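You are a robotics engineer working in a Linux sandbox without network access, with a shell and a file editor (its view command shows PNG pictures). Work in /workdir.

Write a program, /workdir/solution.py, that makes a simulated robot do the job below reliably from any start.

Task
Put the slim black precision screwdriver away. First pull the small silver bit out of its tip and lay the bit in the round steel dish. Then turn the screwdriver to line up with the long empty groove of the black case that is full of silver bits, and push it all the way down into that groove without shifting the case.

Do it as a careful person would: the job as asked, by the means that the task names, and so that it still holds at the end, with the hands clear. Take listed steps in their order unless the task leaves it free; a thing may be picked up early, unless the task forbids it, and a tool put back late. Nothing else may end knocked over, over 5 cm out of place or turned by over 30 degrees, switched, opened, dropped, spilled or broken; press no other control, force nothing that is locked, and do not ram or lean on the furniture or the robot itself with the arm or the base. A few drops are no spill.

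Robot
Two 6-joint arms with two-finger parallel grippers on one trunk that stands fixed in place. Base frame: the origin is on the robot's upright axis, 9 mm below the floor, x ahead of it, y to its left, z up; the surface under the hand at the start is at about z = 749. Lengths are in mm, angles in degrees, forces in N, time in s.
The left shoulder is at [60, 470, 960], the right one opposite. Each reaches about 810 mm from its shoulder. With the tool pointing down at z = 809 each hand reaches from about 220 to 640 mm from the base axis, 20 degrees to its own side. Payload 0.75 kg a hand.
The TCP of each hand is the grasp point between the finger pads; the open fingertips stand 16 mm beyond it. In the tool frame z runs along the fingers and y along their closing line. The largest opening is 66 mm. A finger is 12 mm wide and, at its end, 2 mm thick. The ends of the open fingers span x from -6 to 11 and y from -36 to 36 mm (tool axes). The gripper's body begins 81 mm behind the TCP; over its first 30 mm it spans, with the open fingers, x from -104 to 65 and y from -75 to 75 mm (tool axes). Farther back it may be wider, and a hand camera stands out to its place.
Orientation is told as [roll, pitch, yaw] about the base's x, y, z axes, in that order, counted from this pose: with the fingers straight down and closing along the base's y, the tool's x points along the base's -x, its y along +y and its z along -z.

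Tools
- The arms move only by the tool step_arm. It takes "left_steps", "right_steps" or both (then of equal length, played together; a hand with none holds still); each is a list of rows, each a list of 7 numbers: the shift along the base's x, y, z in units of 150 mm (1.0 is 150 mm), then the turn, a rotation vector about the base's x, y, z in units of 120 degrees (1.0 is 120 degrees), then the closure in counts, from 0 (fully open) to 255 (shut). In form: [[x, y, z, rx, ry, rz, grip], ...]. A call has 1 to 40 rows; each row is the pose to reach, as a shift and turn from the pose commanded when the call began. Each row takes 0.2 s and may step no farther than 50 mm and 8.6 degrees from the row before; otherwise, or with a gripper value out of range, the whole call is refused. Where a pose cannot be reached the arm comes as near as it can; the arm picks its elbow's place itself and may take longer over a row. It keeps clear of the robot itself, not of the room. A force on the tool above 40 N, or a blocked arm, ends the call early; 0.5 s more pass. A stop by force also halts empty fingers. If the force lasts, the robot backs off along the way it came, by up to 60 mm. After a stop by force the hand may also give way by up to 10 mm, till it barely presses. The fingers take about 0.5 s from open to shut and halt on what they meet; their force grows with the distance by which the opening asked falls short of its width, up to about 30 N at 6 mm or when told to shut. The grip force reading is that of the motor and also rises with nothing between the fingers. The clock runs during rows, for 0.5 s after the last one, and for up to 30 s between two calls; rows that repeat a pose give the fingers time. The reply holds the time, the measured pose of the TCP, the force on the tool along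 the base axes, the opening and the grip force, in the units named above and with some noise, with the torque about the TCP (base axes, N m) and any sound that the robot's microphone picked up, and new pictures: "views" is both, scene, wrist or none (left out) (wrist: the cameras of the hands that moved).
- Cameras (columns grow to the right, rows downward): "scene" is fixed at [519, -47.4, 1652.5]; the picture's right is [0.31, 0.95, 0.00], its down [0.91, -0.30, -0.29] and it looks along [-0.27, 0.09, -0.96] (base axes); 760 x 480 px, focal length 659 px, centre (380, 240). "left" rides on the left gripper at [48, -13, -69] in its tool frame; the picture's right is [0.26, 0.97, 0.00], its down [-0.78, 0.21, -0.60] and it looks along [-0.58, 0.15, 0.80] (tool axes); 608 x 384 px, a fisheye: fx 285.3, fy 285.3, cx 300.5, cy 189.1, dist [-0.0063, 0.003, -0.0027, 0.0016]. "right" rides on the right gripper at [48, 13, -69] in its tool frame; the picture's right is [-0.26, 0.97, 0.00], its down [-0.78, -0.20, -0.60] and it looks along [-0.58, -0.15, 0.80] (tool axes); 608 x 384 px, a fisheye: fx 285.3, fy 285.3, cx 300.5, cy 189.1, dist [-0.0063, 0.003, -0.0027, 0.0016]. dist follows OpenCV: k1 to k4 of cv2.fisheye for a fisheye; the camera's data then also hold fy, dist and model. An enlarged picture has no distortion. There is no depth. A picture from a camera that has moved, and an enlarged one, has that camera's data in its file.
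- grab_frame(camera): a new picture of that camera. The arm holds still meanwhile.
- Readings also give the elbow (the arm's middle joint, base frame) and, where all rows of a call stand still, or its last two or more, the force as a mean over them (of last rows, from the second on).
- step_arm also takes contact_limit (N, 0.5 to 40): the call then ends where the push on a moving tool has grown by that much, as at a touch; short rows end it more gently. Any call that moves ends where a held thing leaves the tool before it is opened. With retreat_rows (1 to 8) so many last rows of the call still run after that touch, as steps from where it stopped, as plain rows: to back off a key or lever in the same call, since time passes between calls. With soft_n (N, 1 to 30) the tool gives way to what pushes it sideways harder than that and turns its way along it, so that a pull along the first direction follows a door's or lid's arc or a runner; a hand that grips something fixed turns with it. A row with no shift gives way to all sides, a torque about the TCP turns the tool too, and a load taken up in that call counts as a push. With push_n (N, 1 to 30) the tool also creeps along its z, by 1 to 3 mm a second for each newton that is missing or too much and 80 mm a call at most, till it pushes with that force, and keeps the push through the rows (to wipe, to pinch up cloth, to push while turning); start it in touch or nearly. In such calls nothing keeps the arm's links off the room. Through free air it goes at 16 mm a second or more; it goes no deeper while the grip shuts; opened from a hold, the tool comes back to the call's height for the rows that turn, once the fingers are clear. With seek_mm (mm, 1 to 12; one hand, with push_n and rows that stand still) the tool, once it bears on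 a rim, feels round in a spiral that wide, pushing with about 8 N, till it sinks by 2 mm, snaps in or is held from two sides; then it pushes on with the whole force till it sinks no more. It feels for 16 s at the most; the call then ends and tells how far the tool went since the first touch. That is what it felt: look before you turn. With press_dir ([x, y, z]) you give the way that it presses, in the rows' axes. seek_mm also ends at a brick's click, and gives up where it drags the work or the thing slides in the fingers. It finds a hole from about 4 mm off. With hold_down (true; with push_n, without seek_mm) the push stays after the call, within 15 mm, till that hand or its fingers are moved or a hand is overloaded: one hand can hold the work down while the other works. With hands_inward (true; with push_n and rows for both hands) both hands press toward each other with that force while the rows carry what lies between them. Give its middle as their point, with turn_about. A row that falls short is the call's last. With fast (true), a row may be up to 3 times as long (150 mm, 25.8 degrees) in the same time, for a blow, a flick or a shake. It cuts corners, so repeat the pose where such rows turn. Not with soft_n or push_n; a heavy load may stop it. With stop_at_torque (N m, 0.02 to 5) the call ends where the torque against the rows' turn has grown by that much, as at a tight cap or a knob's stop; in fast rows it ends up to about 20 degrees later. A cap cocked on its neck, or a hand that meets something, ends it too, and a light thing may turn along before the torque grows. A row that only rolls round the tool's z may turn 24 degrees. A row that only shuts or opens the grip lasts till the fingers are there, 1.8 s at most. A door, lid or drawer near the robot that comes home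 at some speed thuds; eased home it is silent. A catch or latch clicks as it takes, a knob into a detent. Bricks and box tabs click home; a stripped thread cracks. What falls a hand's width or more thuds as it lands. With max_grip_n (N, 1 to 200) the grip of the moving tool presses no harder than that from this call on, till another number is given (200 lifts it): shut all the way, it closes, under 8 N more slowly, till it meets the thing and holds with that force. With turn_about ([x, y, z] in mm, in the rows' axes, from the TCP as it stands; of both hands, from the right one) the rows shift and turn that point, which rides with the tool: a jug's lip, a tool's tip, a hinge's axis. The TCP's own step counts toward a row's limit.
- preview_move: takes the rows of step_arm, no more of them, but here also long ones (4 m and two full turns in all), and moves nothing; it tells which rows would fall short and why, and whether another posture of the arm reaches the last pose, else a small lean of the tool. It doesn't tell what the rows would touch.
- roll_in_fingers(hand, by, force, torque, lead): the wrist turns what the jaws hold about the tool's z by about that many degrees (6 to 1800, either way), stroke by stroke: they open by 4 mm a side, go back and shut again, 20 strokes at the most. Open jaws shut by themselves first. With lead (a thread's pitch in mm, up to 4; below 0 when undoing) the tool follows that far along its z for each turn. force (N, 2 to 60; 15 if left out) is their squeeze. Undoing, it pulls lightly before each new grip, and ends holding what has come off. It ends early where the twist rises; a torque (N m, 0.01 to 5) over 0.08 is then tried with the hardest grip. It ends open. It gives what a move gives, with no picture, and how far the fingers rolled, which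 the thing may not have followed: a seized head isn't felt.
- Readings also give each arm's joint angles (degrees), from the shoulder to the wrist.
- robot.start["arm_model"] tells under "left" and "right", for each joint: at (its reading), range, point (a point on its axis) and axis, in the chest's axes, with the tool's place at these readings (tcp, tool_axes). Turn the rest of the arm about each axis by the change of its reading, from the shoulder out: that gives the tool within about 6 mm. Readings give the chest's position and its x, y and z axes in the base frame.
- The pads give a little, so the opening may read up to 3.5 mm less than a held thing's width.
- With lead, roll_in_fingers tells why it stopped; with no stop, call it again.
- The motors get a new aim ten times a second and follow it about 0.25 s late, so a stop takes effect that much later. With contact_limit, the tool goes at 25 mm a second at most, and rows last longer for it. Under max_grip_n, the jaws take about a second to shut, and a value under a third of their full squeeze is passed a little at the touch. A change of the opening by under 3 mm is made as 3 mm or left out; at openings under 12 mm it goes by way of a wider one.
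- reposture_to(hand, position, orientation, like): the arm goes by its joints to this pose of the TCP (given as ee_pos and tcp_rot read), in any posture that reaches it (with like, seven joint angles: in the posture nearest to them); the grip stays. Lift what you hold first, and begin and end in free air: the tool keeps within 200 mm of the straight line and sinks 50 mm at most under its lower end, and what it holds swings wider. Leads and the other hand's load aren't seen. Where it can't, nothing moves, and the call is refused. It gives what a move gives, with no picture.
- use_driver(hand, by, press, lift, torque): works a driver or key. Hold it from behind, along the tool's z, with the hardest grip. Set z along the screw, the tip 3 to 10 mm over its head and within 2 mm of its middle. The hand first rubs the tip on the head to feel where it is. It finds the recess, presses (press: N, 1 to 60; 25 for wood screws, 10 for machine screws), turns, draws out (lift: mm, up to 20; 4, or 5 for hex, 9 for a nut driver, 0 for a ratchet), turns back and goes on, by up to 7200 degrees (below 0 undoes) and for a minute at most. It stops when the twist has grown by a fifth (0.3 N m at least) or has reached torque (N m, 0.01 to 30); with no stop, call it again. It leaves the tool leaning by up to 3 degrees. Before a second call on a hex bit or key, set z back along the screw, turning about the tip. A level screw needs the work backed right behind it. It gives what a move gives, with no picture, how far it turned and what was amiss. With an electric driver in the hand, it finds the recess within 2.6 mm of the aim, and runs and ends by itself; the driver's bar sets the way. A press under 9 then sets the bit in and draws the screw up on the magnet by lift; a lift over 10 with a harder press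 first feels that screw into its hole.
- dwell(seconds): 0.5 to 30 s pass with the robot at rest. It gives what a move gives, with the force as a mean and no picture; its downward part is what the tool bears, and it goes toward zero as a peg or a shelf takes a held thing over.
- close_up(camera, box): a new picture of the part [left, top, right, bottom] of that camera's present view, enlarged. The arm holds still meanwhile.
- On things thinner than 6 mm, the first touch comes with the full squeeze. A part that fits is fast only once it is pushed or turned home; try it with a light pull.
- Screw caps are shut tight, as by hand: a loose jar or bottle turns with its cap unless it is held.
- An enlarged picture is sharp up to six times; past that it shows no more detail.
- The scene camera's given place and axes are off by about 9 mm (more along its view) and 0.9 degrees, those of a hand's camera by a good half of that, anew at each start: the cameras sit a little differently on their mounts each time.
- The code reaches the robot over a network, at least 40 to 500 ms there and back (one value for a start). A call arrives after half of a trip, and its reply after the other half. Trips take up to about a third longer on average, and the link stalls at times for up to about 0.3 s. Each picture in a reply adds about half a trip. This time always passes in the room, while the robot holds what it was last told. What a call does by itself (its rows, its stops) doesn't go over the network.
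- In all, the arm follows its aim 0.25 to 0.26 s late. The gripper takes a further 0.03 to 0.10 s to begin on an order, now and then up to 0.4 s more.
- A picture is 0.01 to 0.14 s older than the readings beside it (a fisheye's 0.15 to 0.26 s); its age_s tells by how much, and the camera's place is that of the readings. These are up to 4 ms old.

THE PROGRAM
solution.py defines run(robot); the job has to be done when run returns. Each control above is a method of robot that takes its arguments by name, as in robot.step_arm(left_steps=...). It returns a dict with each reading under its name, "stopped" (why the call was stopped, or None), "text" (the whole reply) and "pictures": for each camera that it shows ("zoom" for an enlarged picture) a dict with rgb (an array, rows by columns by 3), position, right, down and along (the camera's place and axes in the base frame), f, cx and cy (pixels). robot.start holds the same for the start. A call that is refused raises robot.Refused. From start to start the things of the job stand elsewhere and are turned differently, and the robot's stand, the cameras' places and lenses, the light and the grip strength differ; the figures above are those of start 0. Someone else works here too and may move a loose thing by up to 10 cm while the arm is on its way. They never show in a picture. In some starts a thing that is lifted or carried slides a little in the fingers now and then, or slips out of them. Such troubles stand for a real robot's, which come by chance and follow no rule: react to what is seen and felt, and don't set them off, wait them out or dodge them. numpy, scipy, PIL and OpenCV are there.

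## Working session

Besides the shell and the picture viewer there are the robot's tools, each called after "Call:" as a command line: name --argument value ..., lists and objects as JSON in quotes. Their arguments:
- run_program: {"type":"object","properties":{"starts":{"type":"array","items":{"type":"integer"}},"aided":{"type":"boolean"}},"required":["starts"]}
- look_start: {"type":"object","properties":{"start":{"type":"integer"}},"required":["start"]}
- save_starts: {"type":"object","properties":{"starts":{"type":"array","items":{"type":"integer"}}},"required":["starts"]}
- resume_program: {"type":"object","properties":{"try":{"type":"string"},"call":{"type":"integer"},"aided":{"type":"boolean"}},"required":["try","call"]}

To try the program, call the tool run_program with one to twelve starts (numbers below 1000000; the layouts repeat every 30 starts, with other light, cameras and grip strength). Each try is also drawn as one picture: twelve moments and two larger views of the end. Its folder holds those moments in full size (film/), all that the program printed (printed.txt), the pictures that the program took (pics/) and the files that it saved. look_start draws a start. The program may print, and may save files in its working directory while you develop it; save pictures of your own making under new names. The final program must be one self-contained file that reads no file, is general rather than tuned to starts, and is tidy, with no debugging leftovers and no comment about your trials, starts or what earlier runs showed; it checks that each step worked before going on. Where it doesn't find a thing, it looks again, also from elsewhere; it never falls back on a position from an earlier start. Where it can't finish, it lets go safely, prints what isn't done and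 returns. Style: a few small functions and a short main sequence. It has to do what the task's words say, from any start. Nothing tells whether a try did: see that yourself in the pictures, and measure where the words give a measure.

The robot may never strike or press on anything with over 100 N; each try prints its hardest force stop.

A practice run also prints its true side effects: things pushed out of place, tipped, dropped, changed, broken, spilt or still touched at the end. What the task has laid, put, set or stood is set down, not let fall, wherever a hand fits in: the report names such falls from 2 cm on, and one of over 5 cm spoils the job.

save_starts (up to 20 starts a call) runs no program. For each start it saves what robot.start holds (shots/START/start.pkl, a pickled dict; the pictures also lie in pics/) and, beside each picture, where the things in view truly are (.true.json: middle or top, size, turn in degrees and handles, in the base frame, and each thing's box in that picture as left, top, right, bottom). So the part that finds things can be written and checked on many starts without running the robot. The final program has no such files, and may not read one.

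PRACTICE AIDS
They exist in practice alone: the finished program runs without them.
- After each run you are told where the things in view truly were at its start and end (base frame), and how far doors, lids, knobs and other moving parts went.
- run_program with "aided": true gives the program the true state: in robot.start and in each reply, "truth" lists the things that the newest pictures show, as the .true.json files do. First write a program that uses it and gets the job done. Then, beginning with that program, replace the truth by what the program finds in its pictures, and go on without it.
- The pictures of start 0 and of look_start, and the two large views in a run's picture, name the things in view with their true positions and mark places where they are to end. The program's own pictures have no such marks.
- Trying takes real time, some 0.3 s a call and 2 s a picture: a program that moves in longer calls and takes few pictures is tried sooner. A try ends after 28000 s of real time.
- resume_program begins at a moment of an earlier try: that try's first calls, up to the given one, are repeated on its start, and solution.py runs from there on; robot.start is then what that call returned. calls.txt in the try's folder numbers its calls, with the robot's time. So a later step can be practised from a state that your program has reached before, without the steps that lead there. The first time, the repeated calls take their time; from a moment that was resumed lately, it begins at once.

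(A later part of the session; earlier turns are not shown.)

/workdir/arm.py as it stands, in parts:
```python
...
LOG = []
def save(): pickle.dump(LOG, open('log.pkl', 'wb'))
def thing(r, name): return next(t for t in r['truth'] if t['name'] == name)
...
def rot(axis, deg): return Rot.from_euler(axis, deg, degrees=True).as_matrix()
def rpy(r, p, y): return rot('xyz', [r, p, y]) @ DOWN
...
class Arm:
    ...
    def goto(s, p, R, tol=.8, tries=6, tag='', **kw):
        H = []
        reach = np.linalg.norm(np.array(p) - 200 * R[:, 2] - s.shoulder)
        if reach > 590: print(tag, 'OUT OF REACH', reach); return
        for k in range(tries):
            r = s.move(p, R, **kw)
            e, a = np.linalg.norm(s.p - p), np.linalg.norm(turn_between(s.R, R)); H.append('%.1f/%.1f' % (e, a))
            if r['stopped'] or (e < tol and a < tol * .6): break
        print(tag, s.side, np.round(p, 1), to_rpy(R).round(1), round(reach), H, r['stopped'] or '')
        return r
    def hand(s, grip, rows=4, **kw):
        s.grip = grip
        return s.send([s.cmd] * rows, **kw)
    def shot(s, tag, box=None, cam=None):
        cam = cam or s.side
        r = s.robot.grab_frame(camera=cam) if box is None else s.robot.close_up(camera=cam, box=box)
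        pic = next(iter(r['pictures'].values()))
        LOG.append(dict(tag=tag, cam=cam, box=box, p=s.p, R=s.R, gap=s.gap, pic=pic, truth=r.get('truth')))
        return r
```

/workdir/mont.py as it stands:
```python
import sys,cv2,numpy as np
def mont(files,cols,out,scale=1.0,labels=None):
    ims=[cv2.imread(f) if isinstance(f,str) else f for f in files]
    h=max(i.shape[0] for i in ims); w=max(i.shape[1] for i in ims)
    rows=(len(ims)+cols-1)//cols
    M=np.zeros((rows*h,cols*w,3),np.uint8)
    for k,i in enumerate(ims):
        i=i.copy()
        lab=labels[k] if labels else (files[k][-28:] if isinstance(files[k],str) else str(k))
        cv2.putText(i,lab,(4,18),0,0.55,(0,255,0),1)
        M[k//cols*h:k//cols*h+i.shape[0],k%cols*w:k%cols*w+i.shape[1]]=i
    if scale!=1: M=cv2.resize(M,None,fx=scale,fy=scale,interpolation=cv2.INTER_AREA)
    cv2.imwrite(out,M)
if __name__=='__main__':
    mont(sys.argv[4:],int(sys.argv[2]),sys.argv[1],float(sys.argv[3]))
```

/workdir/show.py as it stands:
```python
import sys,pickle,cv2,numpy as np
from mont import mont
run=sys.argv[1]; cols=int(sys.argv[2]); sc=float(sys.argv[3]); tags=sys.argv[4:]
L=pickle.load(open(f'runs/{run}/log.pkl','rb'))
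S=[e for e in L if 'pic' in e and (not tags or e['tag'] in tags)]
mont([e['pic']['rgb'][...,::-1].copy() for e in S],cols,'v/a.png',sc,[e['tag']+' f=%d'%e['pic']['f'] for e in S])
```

View /workdir/v/a.png

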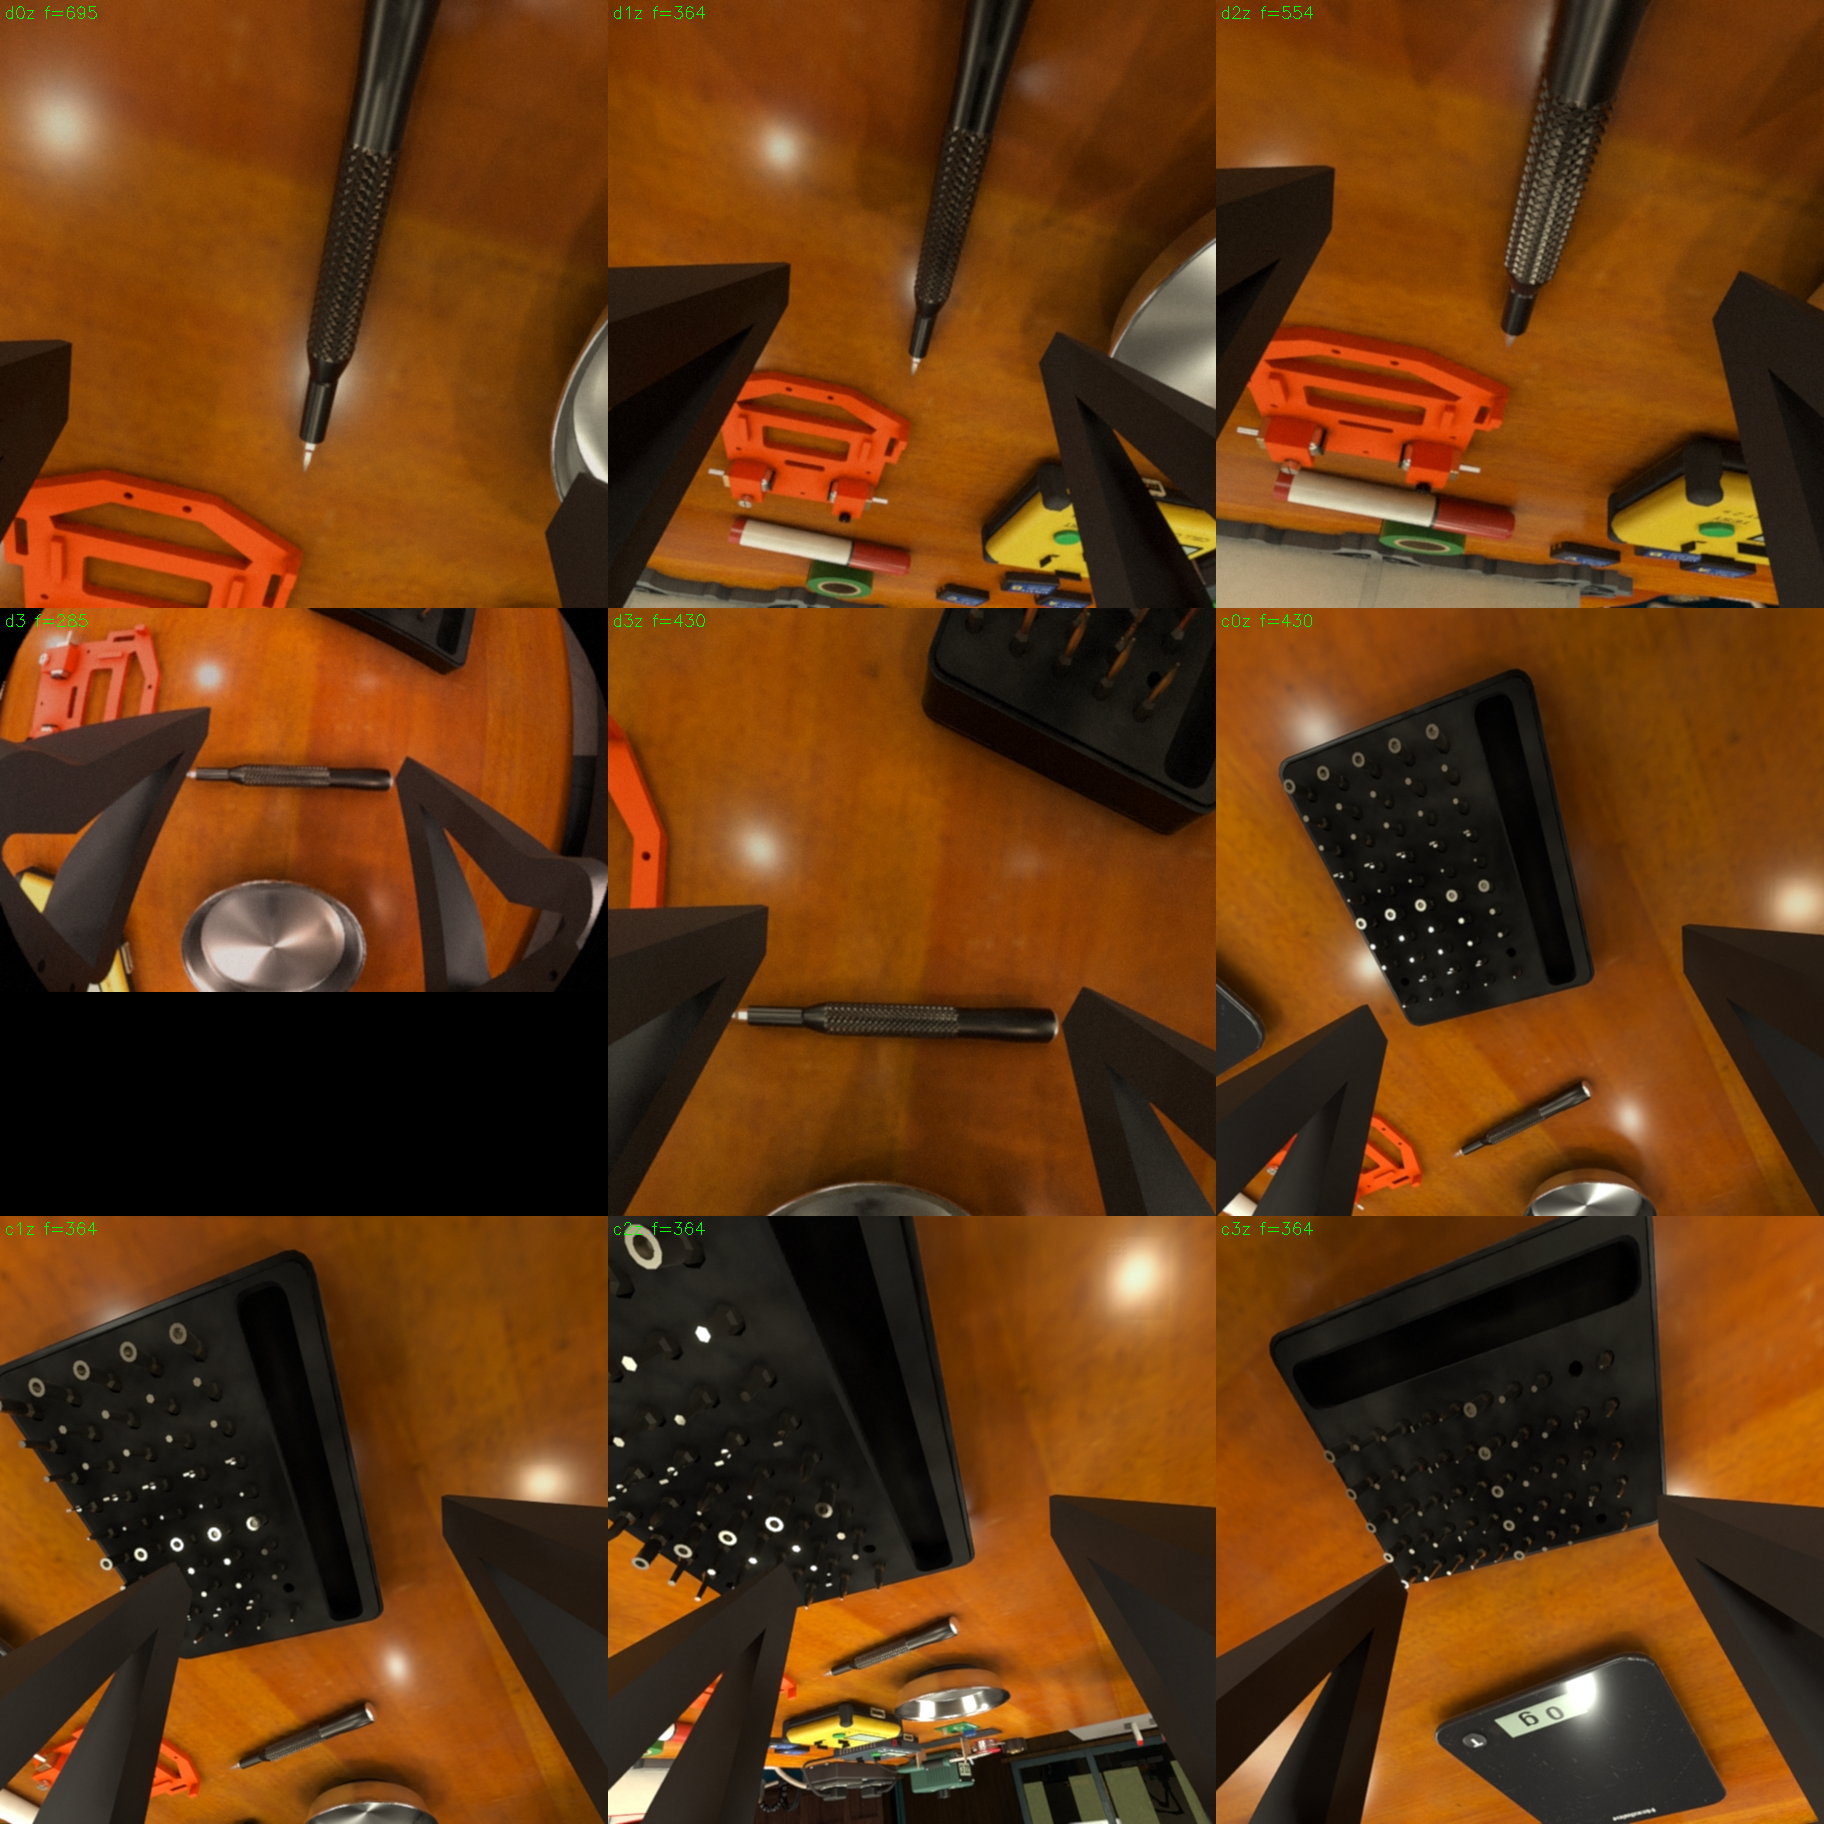

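```bash
cd /workdir; cat > see.py <<'E'
import numpy as np, cv2
from scipy.spatial.transform import Rotation as Rot
from scipy.ndimage import map_coordinates, gaussian_filter1d

def frame(R=np.eye(3), p=(0, 0, 0)):
    T = np.eye(4); T[:3, :3] = R; T[:3, 3] = p
    return T
def apply(T, P): return np.asarray(P) @ T[:3, :3].T + T[:3, 3]
def twist(x): return frame(Rot.from_rotvec(x[3:], degrees=True).as_matrix(), x[:3])
def untwist(T): return np.r_[T[:3, 3], Rot.from_matrix(T[:3, :3]).as_rotvec(degrees=True)]
inv = np.linalg.inv

class View:
    def __init__(s, pic):
        s.rgb = pic['rgb']; s.f, s.c = pic['f'], np.array([pic['cx'], pic['cy']]) - .5
        axes = Rot.from_matrix(np.array([pic['right'], pic['down'], pic['along']]).T).as_matrix()
        s.T = frame(axes, pic['position'])
        s.fisheye = pic.get('model') == 'fisheye'
        c = s.rgb.astype(np.float32)
        s.warm = cv2.GaussianBlur(c[..., 0] - .6 * c[..., 2], (0, 0), .8)
        s.grey = cv2.GaussianBlur(c.mean(2), (0, 0), 1.2)
    def project(s, P):
        Q = apply(inv(s.T), P)
        if s.fisheye:
            r = np.hypot(Q[..., 0], Q[..., 1]) + 1e-9
            return Q[..., :2] * (np.arctan2(r, Q[..., 2]) / r * s.f)[..., None] + s.c
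        return Q[..., :2] / np.maximum(Q[..., 2:], 1) * s.f + s.c
    def ray(s, uv):
        d = (np.asarray(uv, float) - s.c) / s.f
        if s.fisheye:
            t = np.linalg.norm(d, axis=-1, keepdims=True) + 1e-9; d = d * np.tan(t) / t
        d = np.concatenate([d, np.ones_like(d[..., :1])], -1) @ s.T[:3, :3].T
        return d / np.linalg.norm(d, axis=-1, keepdims=True)
    def on_plane(s, uv, z):
        d = s.ray(uv)
        return s.T[:3, 3] + d * (z - s.T[2, 3]) / d[..., 2:]
E
cat > e4.py <<'E'
def box_for(A, P, margin=15):
    v = View(A.robot.start['pictures'][A.side])
    mount = inv(frame(rpy(*A.robot.start[A.side + '_tcp_rot']), A.robot.start[A.side + '_ee_pos'])) @ v.T
    v.T = frame(A.R, A.p) @ mount
    uv = v.project(np.array(P)); lo = np.maximum(uv.min(0) - margin, [60, 0]); hi = np.minimum(uv.max(0) + margin, [548, 384])
    return [int(x) for x in (*lo, *hi)]
def run(robot):
    L, R = Arm(robot, 'left'), Arm(robot, 'right')
    rng = np.random.default_rng(0)
    L.goto([300, 330, 950], rpy(0, 0, 0), tries=1); R.goto([300, -330, 950], rpy(0, 0, 0), tries=1)
    r = R.shot('scene', cam='scene'); sv = View(r['pictures']['scene'])
    d = thing(r, 'precision screwdriver'); g = thing(r, 'bit case groove')
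    c = np.array(d['centre']); y = d['yaw']; G = np.array(g['top']); gy = g['yaw'] - 90
    u = rot('z', y)[:, 0]; v = rot('z', gy)[:, 0]; Z = np.array([0, 0, 1.]); w = np.cross(v, Z)
    for tag, P, h in (('sd', c + 6 * u, 50), ('sc', G + 35 * w, 70)):
        uv = sv.project(P); R.shot(tag, [int(uv[0] - h), int(uv[1] - h), int(uv[0] + h), int(uv[1] + h)], cam='scene')
    corners = [G + 35 * w + a * 65 * v + b * 53 * w + 10 * Z for a in (-1, 1) for b in (-1, 1)]
    for A in (L, R):
        A.goto([300, -330 * A.sign, 860], rpy(0, 0, 0), tries=1)
        for gr in (0, 120, 200, 255):
            A.hand(gr, 5); A.shot('f%s%d' % (A.side[0], gr), [150, 60, 450, 240])
        A.hand(0)
        A.goto([300, -330 * A.sign, 950], rpy(0, 0, 0), tries=1)
    for A, poses in ((R, [(0, 0, 78), (0, -20, 78), (0, 20, 78), (15, 0, 60), (0, 0, 30), (0, -15, 0), (20, -10, 0), (0, 10, -30), (0, -10, 100), (0, 0, 78)]),
                     (L, [(0, 35, 90), (0, 45, 70), (0, 30, 110), (0, -30, -70), (0, -30, -50)])):
        for k, o in enumerate(poses):
            Rm = rpy(*o); look = Rm @ [-.58, -.15 * A.sign, .8]; look = Rm @ [-.4, -.1 * A.sign, .9]
            cam = G + 30 * w + 10 * Z - look * 200
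            if A is L: cam = cam + [0, 40, 0]
            if A.goto(cam - Rm @ [48, 13 * A.sign, -69], Rm, tries=1):
                A.shot('c%s%d' % (A.side[0], k), box_for(A, corners, 25)); LOG[-1]['q'] = A.q
        A.goto([300, -330 * A.sign, 950], rpy(0, 0, 0), tries=1)
    for k, (dz, o) in enumerate([(45, (0, 25, 90 + y)), (45, (0, 30, 70 + y)), (60, (0, 20, 50 + y))]):
        if L.goto(c + dz * Z + [0, 40, 0], rpy(*o), tries=2):
            L.shot('d%d' % k, box_for(L, [c - 54 * u, c + 68 * u], 35))
    print([t for t in LOG[-1]['truth'] if 'cross' in t['name']][:2])
    save()
E
sed -i 's/^        print(tag, s.side, np.round/        if tag: print(tag, s.side, np.round/' arm.py
cat arm.py see.py e4.py > solution.py
```

```text
(no output)
```

Call:
run_program --starts '[1,2]' --aided true

```text
start 1: the program ran to its end; ended at 106 s after 68 calls; force stops 0; side effects: none; picture: runs/007_start1/film.png
truly, at the start (base frame, mm): precision screwdriver middle [478.0, 7.0, 744.0], turned 3.0 degrees; steel parts dish middle [342.0, 250.0, 752.0], turned 93.0 degrees; bit case groove top [380.0, -135.0, 744.0], turned 163.0 degrees; nut socket bit middle [385.0, -191.0, 758.0], turned 163.0 degrees; nut socket bit middle [399.0, -195.0, 758.0], turned 163.0 degrees; thick hex bit middle [388.0, -181.0, 758.0], turned 163.0 degrees; nut socket bit middle [413.0, -199.0, 758.0], turned 163.0 degrees; thick hex bit middle [402.0, -185.0, 758.0], turned 163.0 degrees; thin hex bit middle [391.0, -170.0, 758.0], turned 163.0 degrees; thin hex bit middle [405.0, -174.0, 758.0], turned 163.0 degrees; nut socket bit middle [427.0, -204.0, 758.0], turned 163.0 degrees; flat-tip bit middle [394.0, -160.0, 758.0], turned 163.0 degrees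; thick hex bit middle [416.0, -189.0, 758.0], turned 163.0 degrees; nut socket bit middle [401.0, -139.0, 758.0], turned 163.0 degrees; pointed bit middle [398.0, -149.0, 758.0], turned 163.0 degrees; nut socket bit middle [415.0, -143.0, 758.0], turned 163.0 degrees
truly, at the end (base frame, mm): precision screwdriver middle [478.0, 7.0, 744.0], turned 3.0 degrees; steel parts dish middle [342.0, 250.0, 752.0], turned 93.0 degrees; bit case groove top [380.0, -135.0, 744.0], turned 163.0 degrees; cross-head bit middle [534.0, 10.0, 743.0], turned 3.0 degrees; pointed bit middle [414.0, -97.0, 758.0], turned 163.0 degrees; checker test button middle [619.0, 112.0, 765.0], slid to -0.0 (shut 0.0, open 2.0); battery checker middle [634.0, 142.0, 753.0], turned -2.0 degrees; spare chassis middle [617.0, -33.0, 746.0], turned -2.0 degrees; thick hex bit middle [404.0, -128.0, 758.0], turned 163.0 degrees; thick hex bit middle [418.0, -133.0, 758.0], turned 163.0 degrees; nut socket bit middle [401.0, -139.0, 758.0], turned 163.0 degrees; nut socket bit middle [415.0, -143.0, 758.0], turned 163.0 degrees; nut socket bit middle [429.0, -147.0, 758.0], turned 163.0 degrees; nut socket bit middle [442.0, -152.0, 758.0], turned 163.0 degrees; bit case middle [414.0, -146.0, 747.0], turned 163.0 degrees; nut socket bit middle [456.0, -156.0, 758.0], turned 163.0 degrees
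truly, parts that move: checker test button slides from 0 (shut) to 2 (open) mm: -0 at the start, -0 to -0 on the way, -0 at the end
[{'name': 'cross-head bit', 'centre': [534.0, 10.0, 743.0], 'size': [4.0, 4.0, 20.0], 'yaw': 3.0, 'tilt': 91, 'foot_top_z': [741.0, 745.0]}]

start 2: the program ran to its end; ended at 111 s after 66 calls; force stops 0; side effects: none; picture: runs/007_start2/film.png
truly, at the start (base frame, mm): precision screwdriver middle [467.0, 92.0, 748.0], turned 10.0 degrees; steel parts dish middle [420.0, 387.0, 757.0], turned 12.0 degrees; bit case groove top [386.0, -60.0, 749.0], turned 170.0 degrees; nut socket bit middle [397.0, -115.0, 763.0], turned 170.0 degrees; nut socket bit middle [411.0, -118.0, 763.0], turned 170.0 degrees; nut socket bit middle [407.0, -61.0, 763.0], turned 170.0 degrees; thick hex bit middle [413.0, -107.0, 763.0], turned 170.0 degrees; nut socket bit middle [426.0, -120.0, 763.0], turned 170.0 degrees; nut socket bit middle [421.0, -64.0, 763.0], turned 170.0 degrees; nut socket bit middle [440.0, -123.0, 763.0], turned 170.0 degrees; nut socket bit middle [435.0, -67.0, 763.0], turned 170.0 degrees; bit case middle [421.0, -67.0, 752.0], turned 170.0 degrees; nut socket bit middle [450.0, -69.0, 763.0], turned 170.0 degrees; nut socket bit middle [454.0, -125.0, 763.0], turned 170.0 degrees; kitchen scale tare button middle [595.0, -178.0, 761.0], slid to -0.0 (shut 0.0, open 2.0); checker test button middle [594.0, 214.0, 770.0], slid to -0.0 (shut 0.0, open 2.0)
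truly, at the end (base frame, mm): precision screwdriver middle [467.0, 92.0, 748.0], turned 10.0 degrees; steel parts dish middle [420.0, 387.0, 757.0], turned 12.0 degrees; bit case groove top [386.0, -60.0, 749.0], turned 170.0 degrees; pointed bit middle [414.0, -18.0, 763.0], turned 170.0 degrees; pointed bit middle [429.0, -21.0, 763.0], turned 170.0 degrees; pointed bit middle [443.0, -24.0, 763.0], turned 170.0 degrees; flat-tip bit middle [427.0, -32.0, 763.0], turned 170.0 degrees; pointed bit middle [457.0, -26.0, 763.0], turned 170.0 degrees; thin hex bit middle [411.0, -40.0, 763.0], turned 170.0 degrees; thin hex bit middle [425.0, -42.0, 763.0], turned 170.0 degrees; thin hex bit middle [439.0, -45.0, 763.0], turned 170.0 degrees; thick hex bit middle [409.0, -51.0, 763.0], turned 170.0 degrees; thick hex bit middle [423.0, -53.0, 763.0], turned 170.0 degrees; thick hex bit middle [437.0, -56.0, 763.0], turned 170.0 degrees; nut socket bit middle [407.0, -61.0, 763.0], turned 170.0 degrees; nut socket bit middle [421.0, -64.0, 763.0], turned 170.0 degrees
truly, parts that move: kitchen scale tare button slides from 0 (shut) to 2 (open) mm: -0 at the start, -0 to -0 on the way, -0 at the end; checker test button slides from 0 (shut) to 2 (open) mm: -0 at the start, -0 to -0 on the way, -0 at the end; charger start button slides from 0 (shut) to 2 (open) mm: -0 at the start, -0 to -0 on the way, -0 at the end
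 OUT OF REACH 612.0370702116845
[]
```

```bash
cd /workdir; python3 show.py 007_start1 4 0.75 sd sc d0 d1 fl0 fl120 fl200 fl255 fr0 fr120 fr200 fr255
```

```text
(no output)
```

View /workdir/v/a.png

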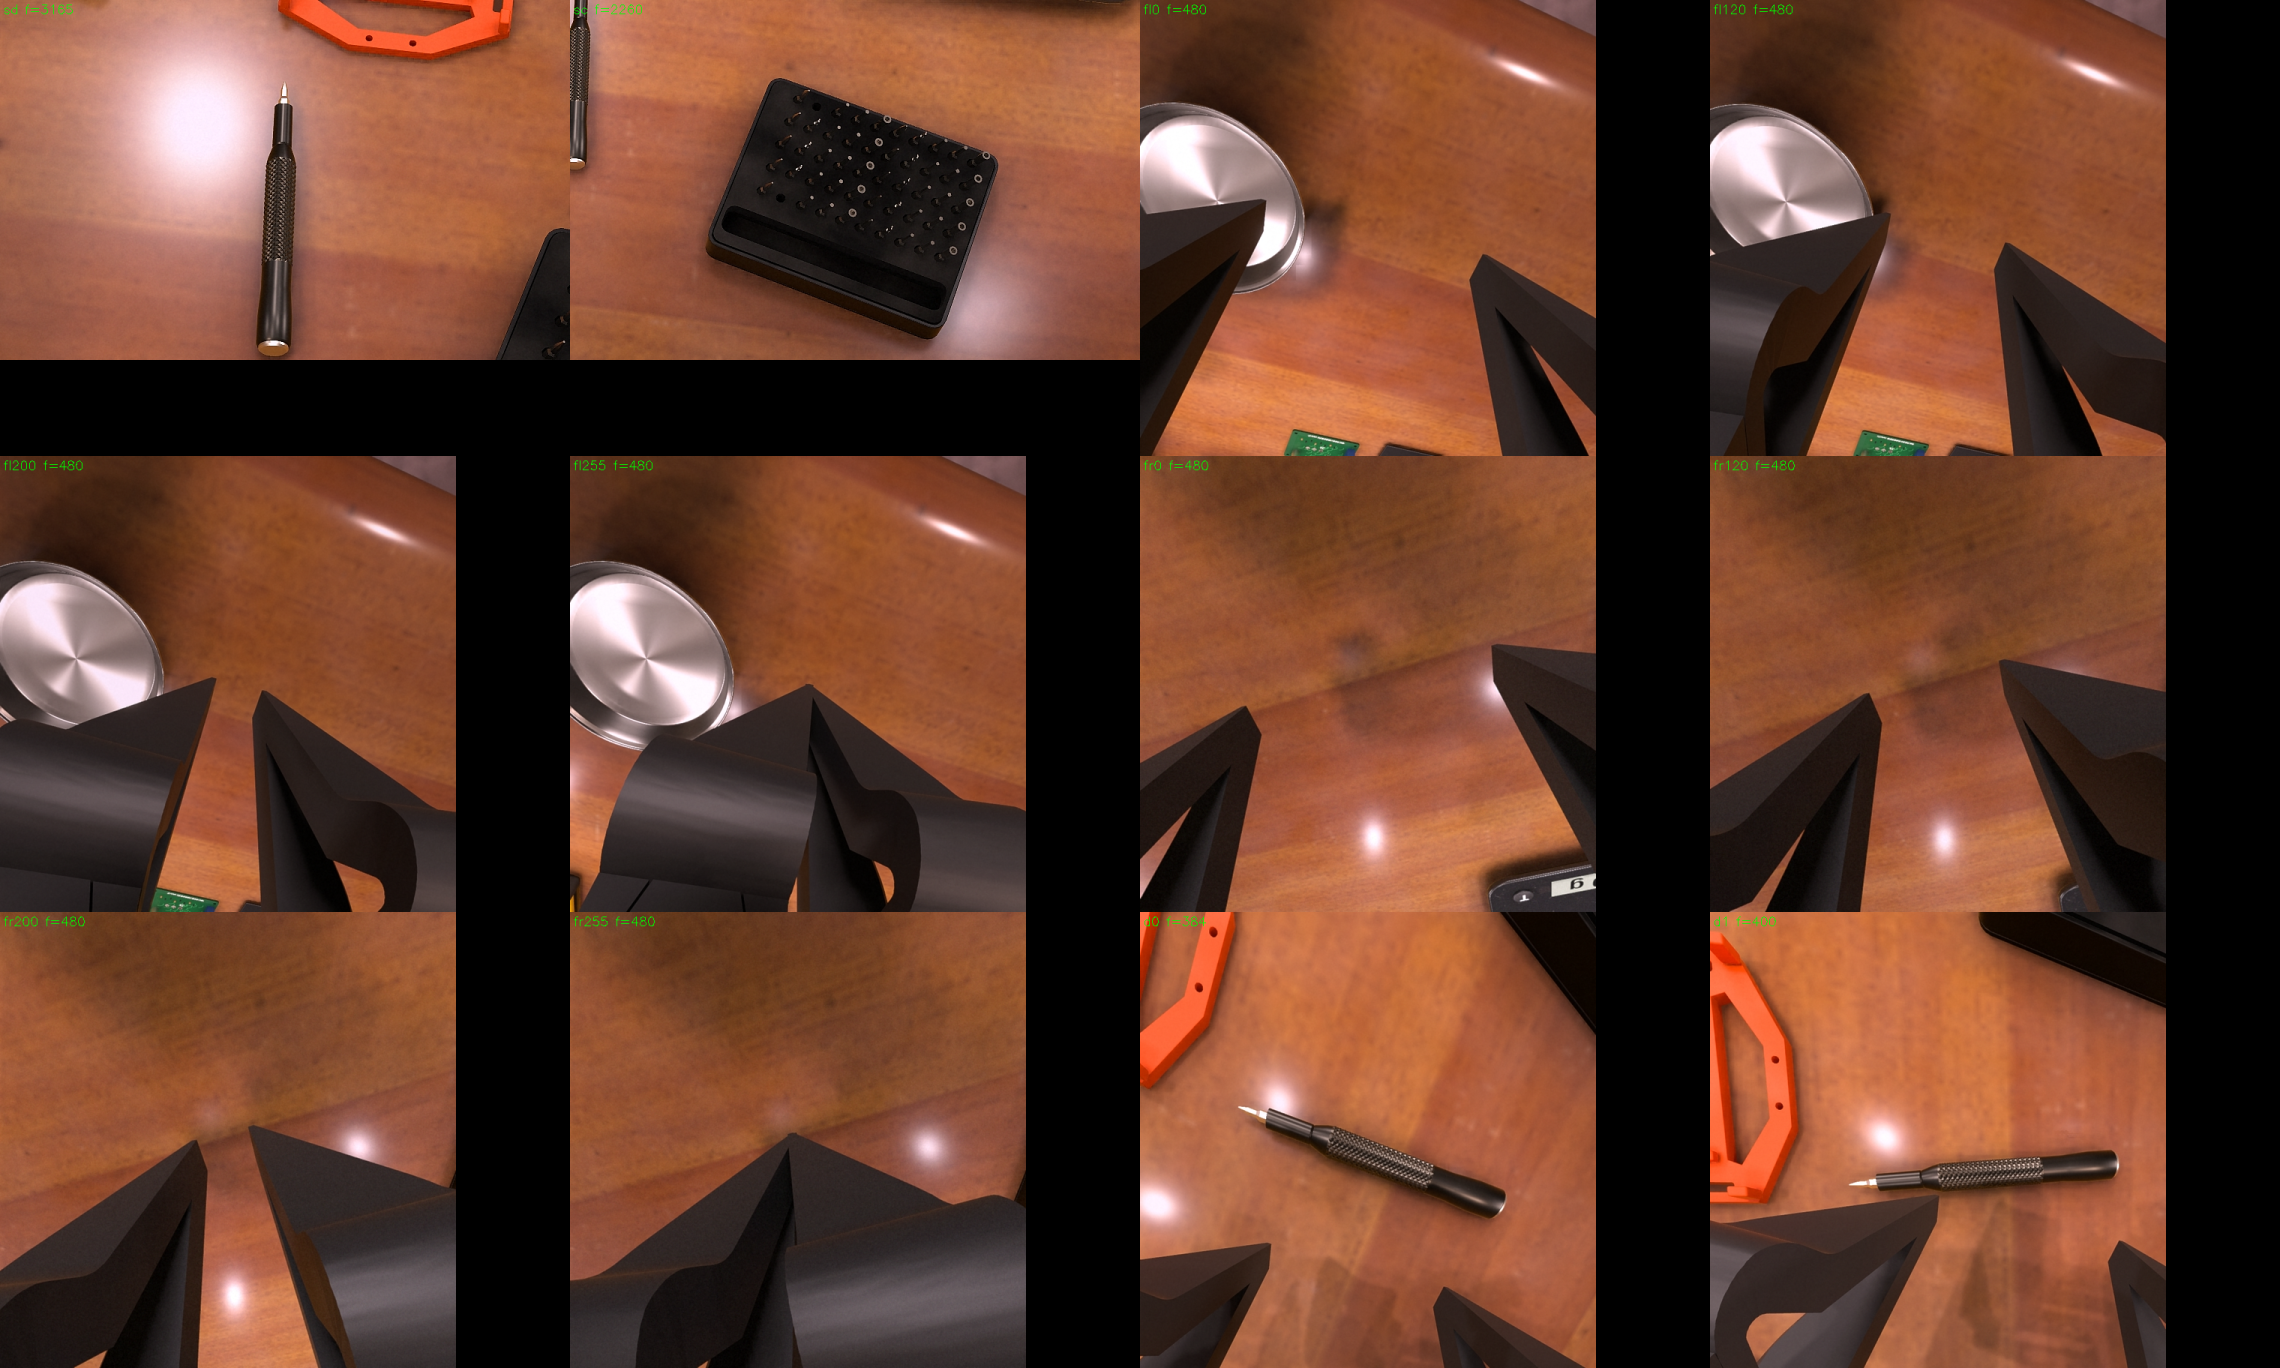

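```bash
cd /workdir; cat >> see.py <<'E'

from scipy.optimize import least_squares
def hull_of(uv): return cv2.convexHull(uv.astype(np.float32), returnPoints=False)[:, 0]
def cover(view, pieces, grow=0):
    mask = np.zeros(view.rgb.shape[:2], np.uint8)
    for V in pieces:
        uv = np.clip(view.project(V), -5e3, 5e3)
        cv2.fillConvexPoly(mask, np.round(uv[hull_of(uv)]).astype(np.int32), 1)
    return cv2.dilate(mask, np.ones((2 * grow + 1,) * 2, np.uint8)) if grow else mask
def outline(view, pieces, hidden=None, spacing=5):
    """Samples of the outline: rows that mix the stacked vertices, and outward normals."""
    every = np.vstack(pieces); uv = view.project(every); depth = apply(inv(view.T), every)[:, 2]
    own = cover(view, pieces); h, w = own.shape
    mix, normals, first = [], [], 0
    for V in pieces:
        a = first + hull_of(uv[first:first + len(V)]); b = np.roll(a, -1); first += len(V)
        edge = uv[b] - uv[a]; length = np.linalg.norm(edge, axis=1) + 1e-9; ends = np.cumsum(length)
        at = np.arange(spacing / 2, ends[-1], max(spacing, ends[-1] / 800)); k = np.searchsorted(ends, at)
        t = 1 - (ends[k] - at) / length[k]
        t = t * depth[a[k]] / (t * depth[a[k]] + (1 - t) * depth[b[k]])
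        M = np.zeros((len(k), len(every))); M[np.arange(len(k)), a[k]] = 1 - t; M[np.arange(len(k)), b[k]] += t
        mix.append(M); normals.append(edge[k, ::-1] * [1, -1] / length[k, None])
    mix, normals = np.vstack(mix), np.vstack(normals)
    x, y = np.round(view.project(mix @ every) + 2.5 * normals).astype(int).T
    ok = (x > 4) & (x < w - 5) & (y > 4) & (y < h - 5)
    ok[ok] = (own if hidden is None else own | hidden)[y[ok], x[ok]] == 0
    return mix[ok], normals[ok]
def find_edges(image, uv, normals, reach, floor=25.):
    steps = np.arange(-reach - 3, reach + 3.01, .5)
    at = uv[:, None] + steps[None, :, None] * normals[:, None]
    line = map_coordinates(image, [at[..., 1], at[..., 0]], order=1, mode='nearest')
    rise = gaussian_filter1d(line, 1.5, order=1, mode='nearest') * 2
    level = np.maximum(np.roll(line, 5, 1), 0) + floor
    score = (rise / level * np.exp(-.5 * (steps / (1.2 * reach)) ** 2))[:, 6:-6]
    rows = np.arange(len(uv)); k = score.argmax(1) + 6
    k += rise[rows[:, None], k[:, None] + np.arange(-2, 3)].argmax(1) - 2
    l, m, r = (rise[rows, k + i] for i in (-1, 0, 1))
    shift = steps[k] + .5 * np.clip((r - l) / (2 * np.maximum(2 * m - l - r, 1e-6)), -1, 1)
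    return uv + shift[:, None] * normals, m / level[rows, k]
def fit(parts, x, sigma, reaches=(20, 12, 6, 3, 3), x0=None, debug=None):
    """parts: (view, image, pieces(x), hidden(x), least contrast)"""
    x = np.array(x, float); x0 = x.copy() if x0 is None else x0
    for reach in reaches:
        found = []; total = 0
        for view, image, pieces, hidden, least in parts:
            mix, normals = outline(view, pieces(x), hidden(x) if hidden else None)
            if not len(mix): continue
            edge, contrast = find_edges(image, view.project(mix @ np.vstack(pieces(x))), normals, reach, floor=25 if least > .05 else 6)
            ok = contrast > least; total += len(ok)
            found.append((view, pieces, mix[ok], normals[ok], edge[ok]))
        def misses(x):
            return np.concatenate([((v.project(m @ np.vstack(p(x))) - e) * n).sum(1) for v, p, m, n, e in found])
        x = least_squares(lambda x: np.r_[misses(x), (x - x0) / sigma * max(1, reach / 6) * 0 + (x - x0) / sigma], x, loss='cauchy', f_scale=max(.7, reach / 4), max_nfev=8).x
    m = misses(x)
    if debug is not None:
        for v, p, mix, n, e in found:
            im = v.rgb[..., ::-1].copy() if id(v) not in debug else debug[id(v)]
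            for q in e: cv2.circle(im, tuple(np.round(q).astype(int)), 1, (255, 0, 0), -1)
            for q in v.project(mix @ np.vstack(p(x))): cv2.circle(im, tuple(np.round(q).astype(int)), 1, (0, 255, 0), -1)
            debug[id(v)] = im
    return x, (abs(m) < 1.5).sum() / max(total, 1), np.median(abs(m))
def ring(s, r, n=20):
    a = np.arange(n) * 2 * np.pi / n
    return np.c_[np.full(n, s), r * np.cos(a), r * np.sin(a)]
def turned_body(profile): return [np.vstack([ring(*a), ring(*b)]) for a, b in zip(profile, profile[1:])]
def rounded(a, b, r, z, x=0.):
    t = np.linspace(0, np.pi / 2, 6)
    q = np.c_[a - r + r * np.cos(t), b - r + r * np.sin(t)]
    return np.c_[np.vstack([q * m for m in ([1, 1], [-1, 1], [-1, -1], [1, -1])]) + [x, 0], np.full(24, z)]
E
cat > m1.py <<'E'
from arm import *; from see import *; from mont import mont
# driver profile by unrolling the scene zoom along its axis
rows=[]
for run in ('007_start1','007_start2'):
    L=pickle.load(open(f'runs/{run}/log.pkl','rb'))
    d=thing(L[0],'precision screwdriver')
    for e in L:
        if e['tag'] not in ('sd','d0','d1','d2'): continue
        v=View(e['pic']); T0=frame(rot('z',d['yaw']),d['centre'])
        prof=[(-53.5,6.5),(-46,6.5),(-30,5.5),(28,5.5),(35,3.4),(54,3.4)]
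        B=turned_body(prof)
        dark=(cv2.GaussianBlur(v.warm,(0,0),3)<45).astype(np.uint8)
        pcs=lambda x:[apply(T0@twist(x),b) for b in B]
        best=None
        for dx in np.arange(-24,25,2):
          for dy in np.arange(-24,25,2):
            uv=v.project(apply(T0,np.c_[np.linspace(-50,50,30)+dx,np.full(30,dy),np.zeros(30)]))
            sc=map_coordinates(cv2.GaussianBlur(v.warm,(0,0),6) if 0 else v.warm,[uv[:,1],uv[:,0]],order=0,cval=200).mean()
            if best is None or sc<best[0]: best=(sc,dx,dy)
        dbg={}
        x,fr,me=fit([(v,v.warm,pcs,None,.08)],[best[1],best[2],0,0,0,0],np.array([20,20,10,.01,3,5]),reaches=(30,20,12,6,3,3),debug=dbg)
        print(run,e['tag'],x,fr,me)
        T=T0@twist(x); c=apply(inv(T),v.T[:3,3]); n=np.cross([1,0,0],c); n/=np.linalg.norm(n)
        S,Rr=np.meshgrid(np.arange(-60,70,.1),np.arange(-9,9,.1))
        uv=v.project(apply(T,S[...,None]*[1,0,0]+Rr[...,None]*n)).astype(np.float32)
        im=cv2.remap(v.rgb[...,::-1].copy(),uv[...,0],uv[...,1],cv2.INTER_CUBIC)
        for s in range(-60,70,10): cv2.line(im,((s+60)*10,0),((s+60)*10,15),(0,255,0),1)
        rows.append(im)
        W=map_coordinates(v.warm,[uv[...,1],uv[...,0]],order=1); G=gaussian_filter1d(W,1,axis=0,order=1); G=gaussian_filter1d(G,5,axis=1)
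        r=((G[110:].argmax(0)+110)-G[:70].argmin(0))/20
        print('   ',dict(zip(range(-52,64,4),r[80:1240:40].round(1).tolist())))
cv2.imwrite('v/a.png',np.vstack(rows))
E
python3 m1.py
```

```text
007_start1 sd [-31.88   3.08  43.66   0.    10.41  -0.78] 0.8823529411764706 0.6963649554603362
    {-52: 6.2, -48: 4.7, -44: 6.2, -40: 5.9, -36: 5.6, -32: 5.4, -28: 5.4, -24: 5.4, -20: 5.7, -16: 5.6, -12: 5.7, -8: 5.7, -4: 5.8, 0: 5.6, 4: 5.7, 8: 5.7, 12: 5.8, 16: 5.7, 20: 5.8, 24: 5.8, 28: 5.4, 32: 4.3, 36: 3.7, 40: 3.6, 44: 3.5, 48: 3.6, 52: 3.5, 56: 3.0, 60: 4.3}
007_start1 d0 [ -6.36   3.1  -18.15   0.     0.46  -1.89] 0.8187919463087249 0.5856500356083428
    {-52: 6.4, -48: 6.4, -44: 6.5, -40: 6.4, -36: 6.1, -32: 5.9, -28: 5.6, -24: 5.6, -20: 5.6, -16: 4.0, -12: 5.6, -8: 4.0, -4: 4.0, 0: 4.0, 4: 4.0, 8: 6.8, 12: 5.6, 16: 4.0, 20: 5.4, 24: 6.0, 28: 5.5, 32: 4.5, 36: 3.6, 40: 3.6, 44: 3.6, 48: 3.6, 52: 3.6, 56: 3.8, 60: 4.5}
007_start1 d1 [ -6.87   4.45 -11.95  -0.    -9.41  -0.15] 0.8389261744966443 0.5223154080870458
    {-52: 6.6, -48: 6.4, -44: 6.6, -40: 6.5, -36: 6.2, -32: 6.0, -28: 5.6, -24: 5.6, -20: 5.6, -16: 5.8, -12: 6.1, -8: 6.0, -4: 5.5, 0: 5.8, 4: 5.8, 8: 5.8, 12: 5.1, 16: 5.7, 20: 5.6, 24: 5.6, 28: 5.2, 32: 4.1, 36: 3.4, 40: 3.3, 44: 3.3, 48: 3.2, 52: 3.1, 56: 4.4, 60: 4.7}
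007_start1 d2 [ -1.45   7.16 -14.87   0.     4.68  -2.79] 0.8187919463087249 0.6408519965327425
    {-52: 6.2, -48: 6.2, -44: 6.2, -40: 6.2, -36: 5.9, -32: 5.6, -28: 5.4, -24: 5.4, -20: 5.4, -16: 5.9, -12: 6.0, -8: 6.0, -4: 5.9, 0: 5.9, 4: 6.0, 8: 5.9, 12: 4.2, 16: 4.4, 20: 4.4, 24: 5.6, 28: 5.4, 32: 4.2, 36: 3.6, 40: 3.6, 44: 3.6, 48: 3.6, 52: 3.6, 56: 3.2, 60: 4.7}
007_start2 sd [ 2.09 -2.64 32.52 -0.   17.84 -3.67] 0.992 0.5277798205993063
    {-52: 6.2, -48: 6.2, -44: 6.2, -40: 6.0, -36: 5.6, -32: 5.4, -28: 5.4, -24: 5.4, -20: 5.6, -16: 5.6, -12: 5.7, -8: 5.7, -4: 5.7, 0: 5.7, 4: 5.8, 8: 5.8, 12: 5.8, 16: 5.8, 20: 5.8, 24: 5.8, 28: 5.4, 32: 4.2, 36: 3.5, 40: 3.6, 44: 3.5, 48: 3.5, 52: 3.5, 56: 3.3, 60: 6.0}
007_start2 d0 [-15.68  -6.87  -5.74  -0.   -13.49   8.36] 0.21505376344086022 1.5878480947865081
    {-52: 7.6, -48: 7.6, -44: 7.6, -40: 7.5, -36: 7.3, -32: 7.0, -28: 8.0, -24: 7.8, -20: 7.6, -16: 7.5, -12: 7.5, -8: 5.8, -4: 7.5, 0: 5.8, 4: 7.2, 8: 7.3, 12: 5.6, 16: 7.0, 20: 5.4, 24: 5.4, 28: 4.8, 32: 3.2, 36: 3.2, 40: 3.0, 44: 2.6, 48: 2.6, 52: 2.5, 56: 2.2, 60: 2.2}
007_start2 d1 [-4.33  1.3   4.03 -0.   -8.4  -1.61] 0.7272727272727273 0.6911301472156561
    {-52: 6.6, -48: 6.6, -44: 6.6, -40: 6.4, -36: 6.2, -32: 6.0, -28: 5.6, -24: 5.6, -20: 5.6, -16: 4.0, -12: 5.9, -8: 6.7, -4: 6.6, 0: 6.4, 4: 6.4, 8: 6.4, 12: 6.5, 16: 6.5, 20: 5.8, 24: 6.2, 28: 5.2, 32: 4.7, 36: 3.4, 40: 3.4, 44: 3.4, 48: 3.4, 52: 3.3, 56: 3.2, 60: 4.6}
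007_start2 d2 [ 13.17 -21.23  11.89  -0.    -0.38  -7.27] 0.11607142857142858 1.1409525800321634
    {-52: 8.8, -48: 6.0, -44: 8.4, -40: 4.4, -36: 4.6, -32: 5.6, -28: 6.6, -24: 7.2, -20: 3.8, -16: 5.0, -12: 5.6, -8: 7.0, -4: 7.6, 0: 5.8, 4: 5.6, 8: 7.0, 12: 5.2, 16: 6.1, 20: 3.2, 24: 4.8, 28: 5.5, 32: 4.1, 36: 4.5, 40: 5.4, 44: 3.0, 48: 4.0, 52: 3.8, 56: 4.4, 60: 5.0}
```

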